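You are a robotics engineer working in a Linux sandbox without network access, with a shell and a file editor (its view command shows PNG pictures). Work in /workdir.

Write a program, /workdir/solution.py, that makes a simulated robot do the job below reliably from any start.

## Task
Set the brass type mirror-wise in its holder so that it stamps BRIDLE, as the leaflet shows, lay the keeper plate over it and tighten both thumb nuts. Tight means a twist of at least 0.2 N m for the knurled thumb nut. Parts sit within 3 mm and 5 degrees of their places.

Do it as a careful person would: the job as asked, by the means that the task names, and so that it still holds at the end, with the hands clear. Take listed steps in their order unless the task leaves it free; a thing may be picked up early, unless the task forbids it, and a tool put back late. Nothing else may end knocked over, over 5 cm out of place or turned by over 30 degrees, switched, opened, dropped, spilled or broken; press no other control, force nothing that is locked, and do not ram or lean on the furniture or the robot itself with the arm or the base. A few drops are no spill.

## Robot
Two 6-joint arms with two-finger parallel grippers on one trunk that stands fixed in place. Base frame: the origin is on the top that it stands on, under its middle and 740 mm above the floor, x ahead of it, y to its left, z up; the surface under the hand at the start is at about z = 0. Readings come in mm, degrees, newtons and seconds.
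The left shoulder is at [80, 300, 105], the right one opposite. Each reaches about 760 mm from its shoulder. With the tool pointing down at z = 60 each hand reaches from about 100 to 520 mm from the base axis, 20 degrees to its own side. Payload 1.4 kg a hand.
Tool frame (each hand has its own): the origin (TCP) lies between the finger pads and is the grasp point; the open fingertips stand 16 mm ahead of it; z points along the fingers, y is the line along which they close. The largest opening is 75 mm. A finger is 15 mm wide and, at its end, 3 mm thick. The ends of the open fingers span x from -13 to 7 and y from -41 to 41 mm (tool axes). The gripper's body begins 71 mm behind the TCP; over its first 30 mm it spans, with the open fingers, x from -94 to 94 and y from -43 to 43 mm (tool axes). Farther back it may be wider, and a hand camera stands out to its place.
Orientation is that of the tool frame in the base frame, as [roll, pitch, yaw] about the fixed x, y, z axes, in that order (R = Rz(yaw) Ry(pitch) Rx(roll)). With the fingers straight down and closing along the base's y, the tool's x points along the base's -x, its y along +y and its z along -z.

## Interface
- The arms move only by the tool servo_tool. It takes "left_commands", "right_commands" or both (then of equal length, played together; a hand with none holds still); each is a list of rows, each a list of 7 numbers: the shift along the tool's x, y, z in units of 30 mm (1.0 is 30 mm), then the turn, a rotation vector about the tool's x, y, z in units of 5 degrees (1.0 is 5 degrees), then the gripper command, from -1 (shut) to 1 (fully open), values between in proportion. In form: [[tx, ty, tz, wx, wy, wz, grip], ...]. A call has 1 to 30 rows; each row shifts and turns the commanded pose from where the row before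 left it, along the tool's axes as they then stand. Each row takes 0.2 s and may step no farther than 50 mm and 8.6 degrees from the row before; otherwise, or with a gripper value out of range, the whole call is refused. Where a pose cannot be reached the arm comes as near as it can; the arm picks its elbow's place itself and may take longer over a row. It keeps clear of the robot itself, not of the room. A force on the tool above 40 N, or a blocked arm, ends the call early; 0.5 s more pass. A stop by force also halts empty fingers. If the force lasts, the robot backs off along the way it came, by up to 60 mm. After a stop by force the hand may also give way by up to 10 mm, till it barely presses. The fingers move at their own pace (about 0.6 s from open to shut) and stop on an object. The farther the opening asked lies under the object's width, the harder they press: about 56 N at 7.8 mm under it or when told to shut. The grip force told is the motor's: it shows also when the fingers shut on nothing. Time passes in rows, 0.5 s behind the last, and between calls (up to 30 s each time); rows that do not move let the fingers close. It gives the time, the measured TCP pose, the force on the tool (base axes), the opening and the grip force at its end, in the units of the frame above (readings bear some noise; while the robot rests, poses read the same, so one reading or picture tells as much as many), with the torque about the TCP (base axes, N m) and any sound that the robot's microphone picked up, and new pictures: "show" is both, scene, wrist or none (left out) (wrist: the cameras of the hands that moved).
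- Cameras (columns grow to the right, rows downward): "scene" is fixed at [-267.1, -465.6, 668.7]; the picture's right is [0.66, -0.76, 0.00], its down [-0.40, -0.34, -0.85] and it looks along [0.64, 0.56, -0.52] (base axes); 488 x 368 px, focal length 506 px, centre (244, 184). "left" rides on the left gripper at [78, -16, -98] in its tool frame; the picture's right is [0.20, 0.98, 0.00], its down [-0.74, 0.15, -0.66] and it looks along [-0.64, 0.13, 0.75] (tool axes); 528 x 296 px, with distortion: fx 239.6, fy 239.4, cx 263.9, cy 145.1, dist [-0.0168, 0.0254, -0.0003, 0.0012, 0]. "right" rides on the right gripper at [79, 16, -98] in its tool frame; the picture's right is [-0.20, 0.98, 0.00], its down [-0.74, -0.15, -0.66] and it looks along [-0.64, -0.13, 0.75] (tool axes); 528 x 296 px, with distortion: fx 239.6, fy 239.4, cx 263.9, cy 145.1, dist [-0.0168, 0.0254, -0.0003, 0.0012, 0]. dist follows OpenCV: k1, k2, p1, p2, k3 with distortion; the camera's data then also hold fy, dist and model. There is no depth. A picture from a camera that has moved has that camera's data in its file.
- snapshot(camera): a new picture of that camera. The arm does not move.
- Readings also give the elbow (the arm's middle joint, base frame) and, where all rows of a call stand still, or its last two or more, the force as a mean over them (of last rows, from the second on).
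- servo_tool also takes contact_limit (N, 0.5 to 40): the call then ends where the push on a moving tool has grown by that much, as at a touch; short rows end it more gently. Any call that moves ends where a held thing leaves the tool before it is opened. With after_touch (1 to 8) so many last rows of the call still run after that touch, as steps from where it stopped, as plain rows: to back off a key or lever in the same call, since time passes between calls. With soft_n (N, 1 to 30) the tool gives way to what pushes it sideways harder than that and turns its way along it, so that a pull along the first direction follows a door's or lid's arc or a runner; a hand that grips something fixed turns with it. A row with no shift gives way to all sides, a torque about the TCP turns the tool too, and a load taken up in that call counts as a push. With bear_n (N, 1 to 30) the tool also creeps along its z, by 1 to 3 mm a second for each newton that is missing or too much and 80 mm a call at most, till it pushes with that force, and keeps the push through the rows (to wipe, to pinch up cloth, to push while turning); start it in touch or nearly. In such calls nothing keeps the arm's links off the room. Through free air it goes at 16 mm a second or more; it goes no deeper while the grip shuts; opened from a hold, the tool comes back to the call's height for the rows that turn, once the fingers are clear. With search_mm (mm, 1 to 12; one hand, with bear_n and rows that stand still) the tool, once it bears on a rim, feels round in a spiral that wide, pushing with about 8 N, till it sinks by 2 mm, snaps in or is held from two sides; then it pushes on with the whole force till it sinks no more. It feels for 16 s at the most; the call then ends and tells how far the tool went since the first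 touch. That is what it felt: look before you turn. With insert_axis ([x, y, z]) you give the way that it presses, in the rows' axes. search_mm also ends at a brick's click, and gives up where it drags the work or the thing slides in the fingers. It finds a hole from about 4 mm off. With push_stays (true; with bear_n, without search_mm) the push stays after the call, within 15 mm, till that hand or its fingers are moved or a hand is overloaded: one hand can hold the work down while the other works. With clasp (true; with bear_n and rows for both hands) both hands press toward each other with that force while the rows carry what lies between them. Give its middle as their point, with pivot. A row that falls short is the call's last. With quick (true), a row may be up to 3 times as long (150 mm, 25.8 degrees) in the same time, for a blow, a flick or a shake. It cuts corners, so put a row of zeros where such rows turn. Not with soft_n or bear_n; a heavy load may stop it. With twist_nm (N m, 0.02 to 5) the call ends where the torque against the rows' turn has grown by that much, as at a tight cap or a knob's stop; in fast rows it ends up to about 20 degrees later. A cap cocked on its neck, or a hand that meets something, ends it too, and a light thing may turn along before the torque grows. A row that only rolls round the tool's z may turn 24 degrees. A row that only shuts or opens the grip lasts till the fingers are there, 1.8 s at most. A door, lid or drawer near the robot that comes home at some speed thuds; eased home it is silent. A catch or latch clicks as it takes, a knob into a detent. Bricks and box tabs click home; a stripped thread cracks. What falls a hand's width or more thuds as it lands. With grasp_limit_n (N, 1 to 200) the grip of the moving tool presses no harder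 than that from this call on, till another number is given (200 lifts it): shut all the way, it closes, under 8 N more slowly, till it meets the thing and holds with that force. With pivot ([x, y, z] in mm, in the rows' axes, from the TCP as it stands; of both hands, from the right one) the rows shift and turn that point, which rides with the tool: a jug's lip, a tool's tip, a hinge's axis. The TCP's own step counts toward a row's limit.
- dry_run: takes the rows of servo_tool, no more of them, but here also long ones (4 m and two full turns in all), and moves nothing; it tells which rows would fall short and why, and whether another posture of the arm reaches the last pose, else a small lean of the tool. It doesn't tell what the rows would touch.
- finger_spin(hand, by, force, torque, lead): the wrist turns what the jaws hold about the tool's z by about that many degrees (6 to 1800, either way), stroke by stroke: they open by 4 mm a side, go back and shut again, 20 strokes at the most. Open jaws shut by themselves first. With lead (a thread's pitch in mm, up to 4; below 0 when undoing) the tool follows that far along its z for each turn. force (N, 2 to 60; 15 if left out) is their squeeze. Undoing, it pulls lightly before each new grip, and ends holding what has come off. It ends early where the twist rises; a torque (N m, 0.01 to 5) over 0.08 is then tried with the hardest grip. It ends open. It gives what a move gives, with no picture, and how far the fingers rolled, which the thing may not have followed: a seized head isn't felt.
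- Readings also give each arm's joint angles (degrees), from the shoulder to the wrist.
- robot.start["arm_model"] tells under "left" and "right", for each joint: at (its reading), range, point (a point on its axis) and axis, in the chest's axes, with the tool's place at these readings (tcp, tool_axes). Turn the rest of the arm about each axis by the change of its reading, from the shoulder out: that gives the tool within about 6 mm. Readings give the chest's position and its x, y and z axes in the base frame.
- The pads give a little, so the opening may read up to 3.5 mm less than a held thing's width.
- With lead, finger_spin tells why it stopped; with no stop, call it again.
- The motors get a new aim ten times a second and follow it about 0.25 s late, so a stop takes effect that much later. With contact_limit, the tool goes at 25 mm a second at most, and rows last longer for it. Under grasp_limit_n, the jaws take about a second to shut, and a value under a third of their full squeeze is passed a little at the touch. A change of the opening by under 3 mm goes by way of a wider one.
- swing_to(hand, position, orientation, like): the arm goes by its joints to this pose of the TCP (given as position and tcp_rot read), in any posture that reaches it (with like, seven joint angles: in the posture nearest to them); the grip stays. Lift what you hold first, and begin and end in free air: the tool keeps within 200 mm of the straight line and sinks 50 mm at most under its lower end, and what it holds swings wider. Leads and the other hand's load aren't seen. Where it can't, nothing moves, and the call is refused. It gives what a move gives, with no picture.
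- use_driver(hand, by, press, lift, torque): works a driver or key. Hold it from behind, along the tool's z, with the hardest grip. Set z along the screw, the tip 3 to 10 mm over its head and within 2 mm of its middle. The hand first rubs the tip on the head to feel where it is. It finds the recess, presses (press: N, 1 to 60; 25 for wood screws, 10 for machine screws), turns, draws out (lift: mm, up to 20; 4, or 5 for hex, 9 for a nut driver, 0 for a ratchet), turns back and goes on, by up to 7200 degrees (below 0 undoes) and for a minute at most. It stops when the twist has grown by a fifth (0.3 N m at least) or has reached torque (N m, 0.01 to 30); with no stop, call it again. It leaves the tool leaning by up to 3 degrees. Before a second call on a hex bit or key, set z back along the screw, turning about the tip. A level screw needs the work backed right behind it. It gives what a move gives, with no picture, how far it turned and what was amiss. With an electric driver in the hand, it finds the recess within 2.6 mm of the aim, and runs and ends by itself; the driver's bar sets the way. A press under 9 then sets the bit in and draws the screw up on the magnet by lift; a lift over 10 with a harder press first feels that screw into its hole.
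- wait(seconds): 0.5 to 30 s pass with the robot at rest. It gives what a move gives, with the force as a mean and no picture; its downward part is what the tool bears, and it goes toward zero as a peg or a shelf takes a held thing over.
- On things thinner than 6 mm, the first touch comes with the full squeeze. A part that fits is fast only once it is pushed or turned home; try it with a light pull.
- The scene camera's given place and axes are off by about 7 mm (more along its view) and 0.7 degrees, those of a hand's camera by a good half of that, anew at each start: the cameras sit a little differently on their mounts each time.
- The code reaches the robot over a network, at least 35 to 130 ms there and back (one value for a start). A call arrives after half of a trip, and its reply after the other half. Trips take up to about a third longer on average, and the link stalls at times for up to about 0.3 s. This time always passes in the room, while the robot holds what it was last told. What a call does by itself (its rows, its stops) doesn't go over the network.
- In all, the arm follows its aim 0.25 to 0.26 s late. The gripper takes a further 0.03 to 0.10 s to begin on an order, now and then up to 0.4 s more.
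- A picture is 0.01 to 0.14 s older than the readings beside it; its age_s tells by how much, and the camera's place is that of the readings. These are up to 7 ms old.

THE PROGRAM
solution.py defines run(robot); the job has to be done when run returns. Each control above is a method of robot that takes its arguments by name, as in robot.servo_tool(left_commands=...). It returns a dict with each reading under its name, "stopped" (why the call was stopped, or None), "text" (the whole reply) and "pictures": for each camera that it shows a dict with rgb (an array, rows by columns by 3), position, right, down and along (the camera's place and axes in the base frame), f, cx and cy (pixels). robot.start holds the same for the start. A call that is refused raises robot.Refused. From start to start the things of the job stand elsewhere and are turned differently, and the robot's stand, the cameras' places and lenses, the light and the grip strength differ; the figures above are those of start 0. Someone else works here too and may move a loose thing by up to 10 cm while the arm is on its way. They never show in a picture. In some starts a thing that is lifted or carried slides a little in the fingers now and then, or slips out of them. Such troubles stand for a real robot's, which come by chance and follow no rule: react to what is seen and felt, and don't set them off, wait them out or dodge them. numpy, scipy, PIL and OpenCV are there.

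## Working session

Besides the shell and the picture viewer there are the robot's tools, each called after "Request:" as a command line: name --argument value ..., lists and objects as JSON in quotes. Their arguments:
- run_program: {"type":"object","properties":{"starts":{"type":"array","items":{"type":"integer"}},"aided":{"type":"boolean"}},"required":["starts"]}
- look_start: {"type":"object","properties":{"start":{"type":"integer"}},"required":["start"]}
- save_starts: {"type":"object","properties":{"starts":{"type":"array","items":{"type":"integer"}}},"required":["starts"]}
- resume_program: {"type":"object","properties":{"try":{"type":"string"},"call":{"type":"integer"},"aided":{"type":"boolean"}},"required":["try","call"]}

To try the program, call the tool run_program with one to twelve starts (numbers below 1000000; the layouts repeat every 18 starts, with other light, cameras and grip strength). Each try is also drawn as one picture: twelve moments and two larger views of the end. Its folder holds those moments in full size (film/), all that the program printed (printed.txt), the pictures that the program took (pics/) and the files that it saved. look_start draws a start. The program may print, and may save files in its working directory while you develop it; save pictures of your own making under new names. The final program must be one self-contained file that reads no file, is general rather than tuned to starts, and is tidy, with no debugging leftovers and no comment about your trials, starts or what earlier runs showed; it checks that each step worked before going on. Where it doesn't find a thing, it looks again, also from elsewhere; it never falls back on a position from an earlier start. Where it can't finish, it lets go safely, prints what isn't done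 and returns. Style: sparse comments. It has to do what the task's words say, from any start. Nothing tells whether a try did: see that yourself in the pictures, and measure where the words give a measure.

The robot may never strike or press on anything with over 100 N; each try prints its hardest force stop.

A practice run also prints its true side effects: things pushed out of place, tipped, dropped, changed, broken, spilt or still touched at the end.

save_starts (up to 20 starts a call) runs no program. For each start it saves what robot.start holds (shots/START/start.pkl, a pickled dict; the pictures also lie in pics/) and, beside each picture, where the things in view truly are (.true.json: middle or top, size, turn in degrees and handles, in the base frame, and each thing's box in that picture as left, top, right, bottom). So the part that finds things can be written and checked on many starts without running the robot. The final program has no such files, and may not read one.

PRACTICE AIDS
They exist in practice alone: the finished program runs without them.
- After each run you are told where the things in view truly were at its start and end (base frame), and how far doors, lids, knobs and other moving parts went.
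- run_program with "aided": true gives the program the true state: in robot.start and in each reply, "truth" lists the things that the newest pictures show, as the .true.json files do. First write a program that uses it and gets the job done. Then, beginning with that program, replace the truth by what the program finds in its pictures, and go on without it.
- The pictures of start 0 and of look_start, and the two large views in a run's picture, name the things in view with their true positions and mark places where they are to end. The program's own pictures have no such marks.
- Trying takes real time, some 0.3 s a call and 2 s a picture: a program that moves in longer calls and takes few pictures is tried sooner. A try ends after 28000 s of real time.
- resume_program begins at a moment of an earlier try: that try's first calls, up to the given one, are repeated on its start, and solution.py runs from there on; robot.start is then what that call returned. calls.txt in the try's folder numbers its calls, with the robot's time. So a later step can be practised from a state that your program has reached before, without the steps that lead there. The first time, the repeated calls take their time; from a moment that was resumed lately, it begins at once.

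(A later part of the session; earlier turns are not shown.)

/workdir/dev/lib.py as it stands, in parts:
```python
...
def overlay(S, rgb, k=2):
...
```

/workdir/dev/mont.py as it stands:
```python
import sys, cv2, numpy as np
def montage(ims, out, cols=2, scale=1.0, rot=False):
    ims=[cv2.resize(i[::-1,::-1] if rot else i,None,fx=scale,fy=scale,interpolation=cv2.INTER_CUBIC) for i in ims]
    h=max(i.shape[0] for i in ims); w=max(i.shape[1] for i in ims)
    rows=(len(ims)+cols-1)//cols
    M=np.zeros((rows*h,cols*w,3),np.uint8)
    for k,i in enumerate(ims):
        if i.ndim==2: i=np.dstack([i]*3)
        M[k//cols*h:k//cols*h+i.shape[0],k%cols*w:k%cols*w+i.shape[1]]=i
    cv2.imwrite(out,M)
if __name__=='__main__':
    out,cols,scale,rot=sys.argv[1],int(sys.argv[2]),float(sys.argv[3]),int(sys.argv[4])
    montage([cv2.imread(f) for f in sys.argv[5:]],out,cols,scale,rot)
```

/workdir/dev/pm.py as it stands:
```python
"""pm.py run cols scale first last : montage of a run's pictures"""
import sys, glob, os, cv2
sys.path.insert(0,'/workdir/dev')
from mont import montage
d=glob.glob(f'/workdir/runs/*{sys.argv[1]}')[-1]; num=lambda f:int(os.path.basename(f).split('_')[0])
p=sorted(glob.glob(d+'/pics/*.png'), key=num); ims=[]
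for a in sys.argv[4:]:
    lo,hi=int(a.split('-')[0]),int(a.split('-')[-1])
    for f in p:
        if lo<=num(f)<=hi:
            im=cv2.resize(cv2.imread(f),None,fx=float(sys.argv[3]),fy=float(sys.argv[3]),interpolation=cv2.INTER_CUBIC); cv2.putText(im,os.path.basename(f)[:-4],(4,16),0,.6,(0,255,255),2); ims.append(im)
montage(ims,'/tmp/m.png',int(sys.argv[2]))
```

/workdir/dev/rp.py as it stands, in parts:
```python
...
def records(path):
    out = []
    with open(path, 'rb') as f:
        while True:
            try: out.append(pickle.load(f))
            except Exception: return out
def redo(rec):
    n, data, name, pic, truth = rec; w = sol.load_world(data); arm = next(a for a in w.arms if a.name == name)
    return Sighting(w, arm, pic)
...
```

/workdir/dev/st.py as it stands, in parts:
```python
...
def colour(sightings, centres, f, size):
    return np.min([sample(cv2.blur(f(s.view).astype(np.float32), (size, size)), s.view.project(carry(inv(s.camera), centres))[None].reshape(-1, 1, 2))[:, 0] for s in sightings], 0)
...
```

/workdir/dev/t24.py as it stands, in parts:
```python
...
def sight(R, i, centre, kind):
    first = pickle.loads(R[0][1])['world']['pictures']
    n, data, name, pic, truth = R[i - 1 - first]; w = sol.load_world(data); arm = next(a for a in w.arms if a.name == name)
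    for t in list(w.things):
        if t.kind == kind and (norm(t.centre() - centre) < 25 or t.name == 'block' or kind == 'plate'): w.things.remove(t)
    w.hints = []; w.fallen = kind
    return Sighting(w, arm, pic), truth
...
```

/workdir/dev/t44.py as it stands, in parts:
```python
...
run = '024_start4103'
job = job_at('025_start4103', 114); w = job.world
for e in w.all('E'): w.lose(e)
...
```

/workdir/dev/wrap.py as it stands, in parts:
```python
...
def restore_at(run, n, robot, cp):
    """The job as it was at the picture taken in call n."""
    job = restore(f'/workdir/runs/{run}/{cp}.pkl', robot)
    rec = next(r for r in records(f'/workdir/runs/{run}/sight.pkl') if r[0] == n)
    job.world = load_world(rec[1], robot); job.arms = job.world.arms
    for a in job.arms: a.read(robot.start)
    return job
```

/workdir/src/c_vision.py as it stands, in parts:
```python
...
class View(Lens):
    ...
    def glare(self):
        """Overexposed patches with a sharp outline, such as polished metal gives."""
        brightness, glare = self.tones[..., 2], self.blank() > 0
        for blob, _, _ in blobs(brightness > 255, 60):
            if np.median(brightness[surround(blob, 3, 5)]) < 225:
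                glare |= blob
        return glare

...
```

```bash
cd /workdir/dev; cat /tmp/a.txt | tail -3; cat > t47.py <<'E'
from rp import *
ims = []
for run, i in (('025_start4084', 3), ('025_start4084', 106), ('025_start4084', 217), ('025_start4103', 41), ('022_start212', 3), ('022_start212', 70), ('022_start112', 9), ('025_start4084', 114), ('022_start212', 100)):
    rec = records(f'/workdir/runs/{run}/sight.pkl')[i - 1]; S = redo(rec); rgb = rec[3]['rgb'].copy()
    rgb[S.colour['block'] & S.view.glare()] = (255, 0, 0); rgb[S.colour['block'] & ~S.view.glare()] = (0, 0, 255)
    im = overlay(S, rgb, 1); cv2.putText(im, f'{run} {i}', (4, 14), 0, .5, (0, 255, 255), 1); ims.append(im)
montage(ims, '/tmp/m.png', 3)
E
python3 t47.py; cp /tmp/m.png /tmp/m1.png; cd ..; python3 dev/pm.py 024_start4027 4 .75 142-149 273-297 483-513
```

```text
020_start110 84 lost set() miss [] [] false 0 [('block', array([356.,  35.,  24.]))]
020_start110 85 lost set() miss [] [] false 0 [('block', array([345.,  40.,  24.]))]
{'old seen': 2351, 'old missed': 23, 'old false': 87, 'new seen': 2372, 'new missed': 6, 'new false': 61, 'n': 509}
```

View /tmp/m1.png

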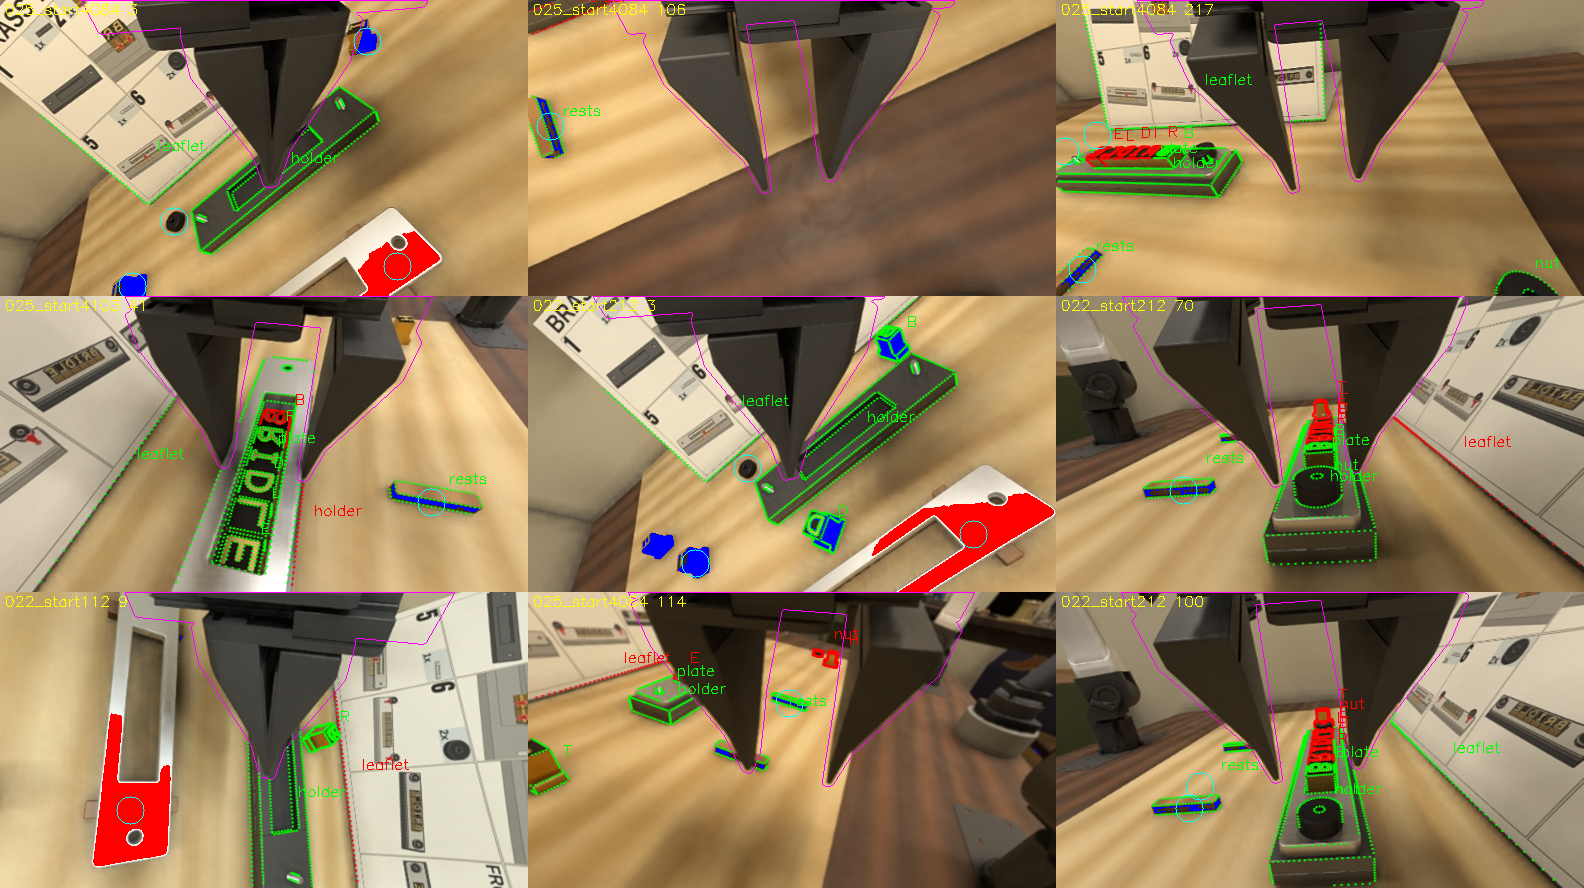

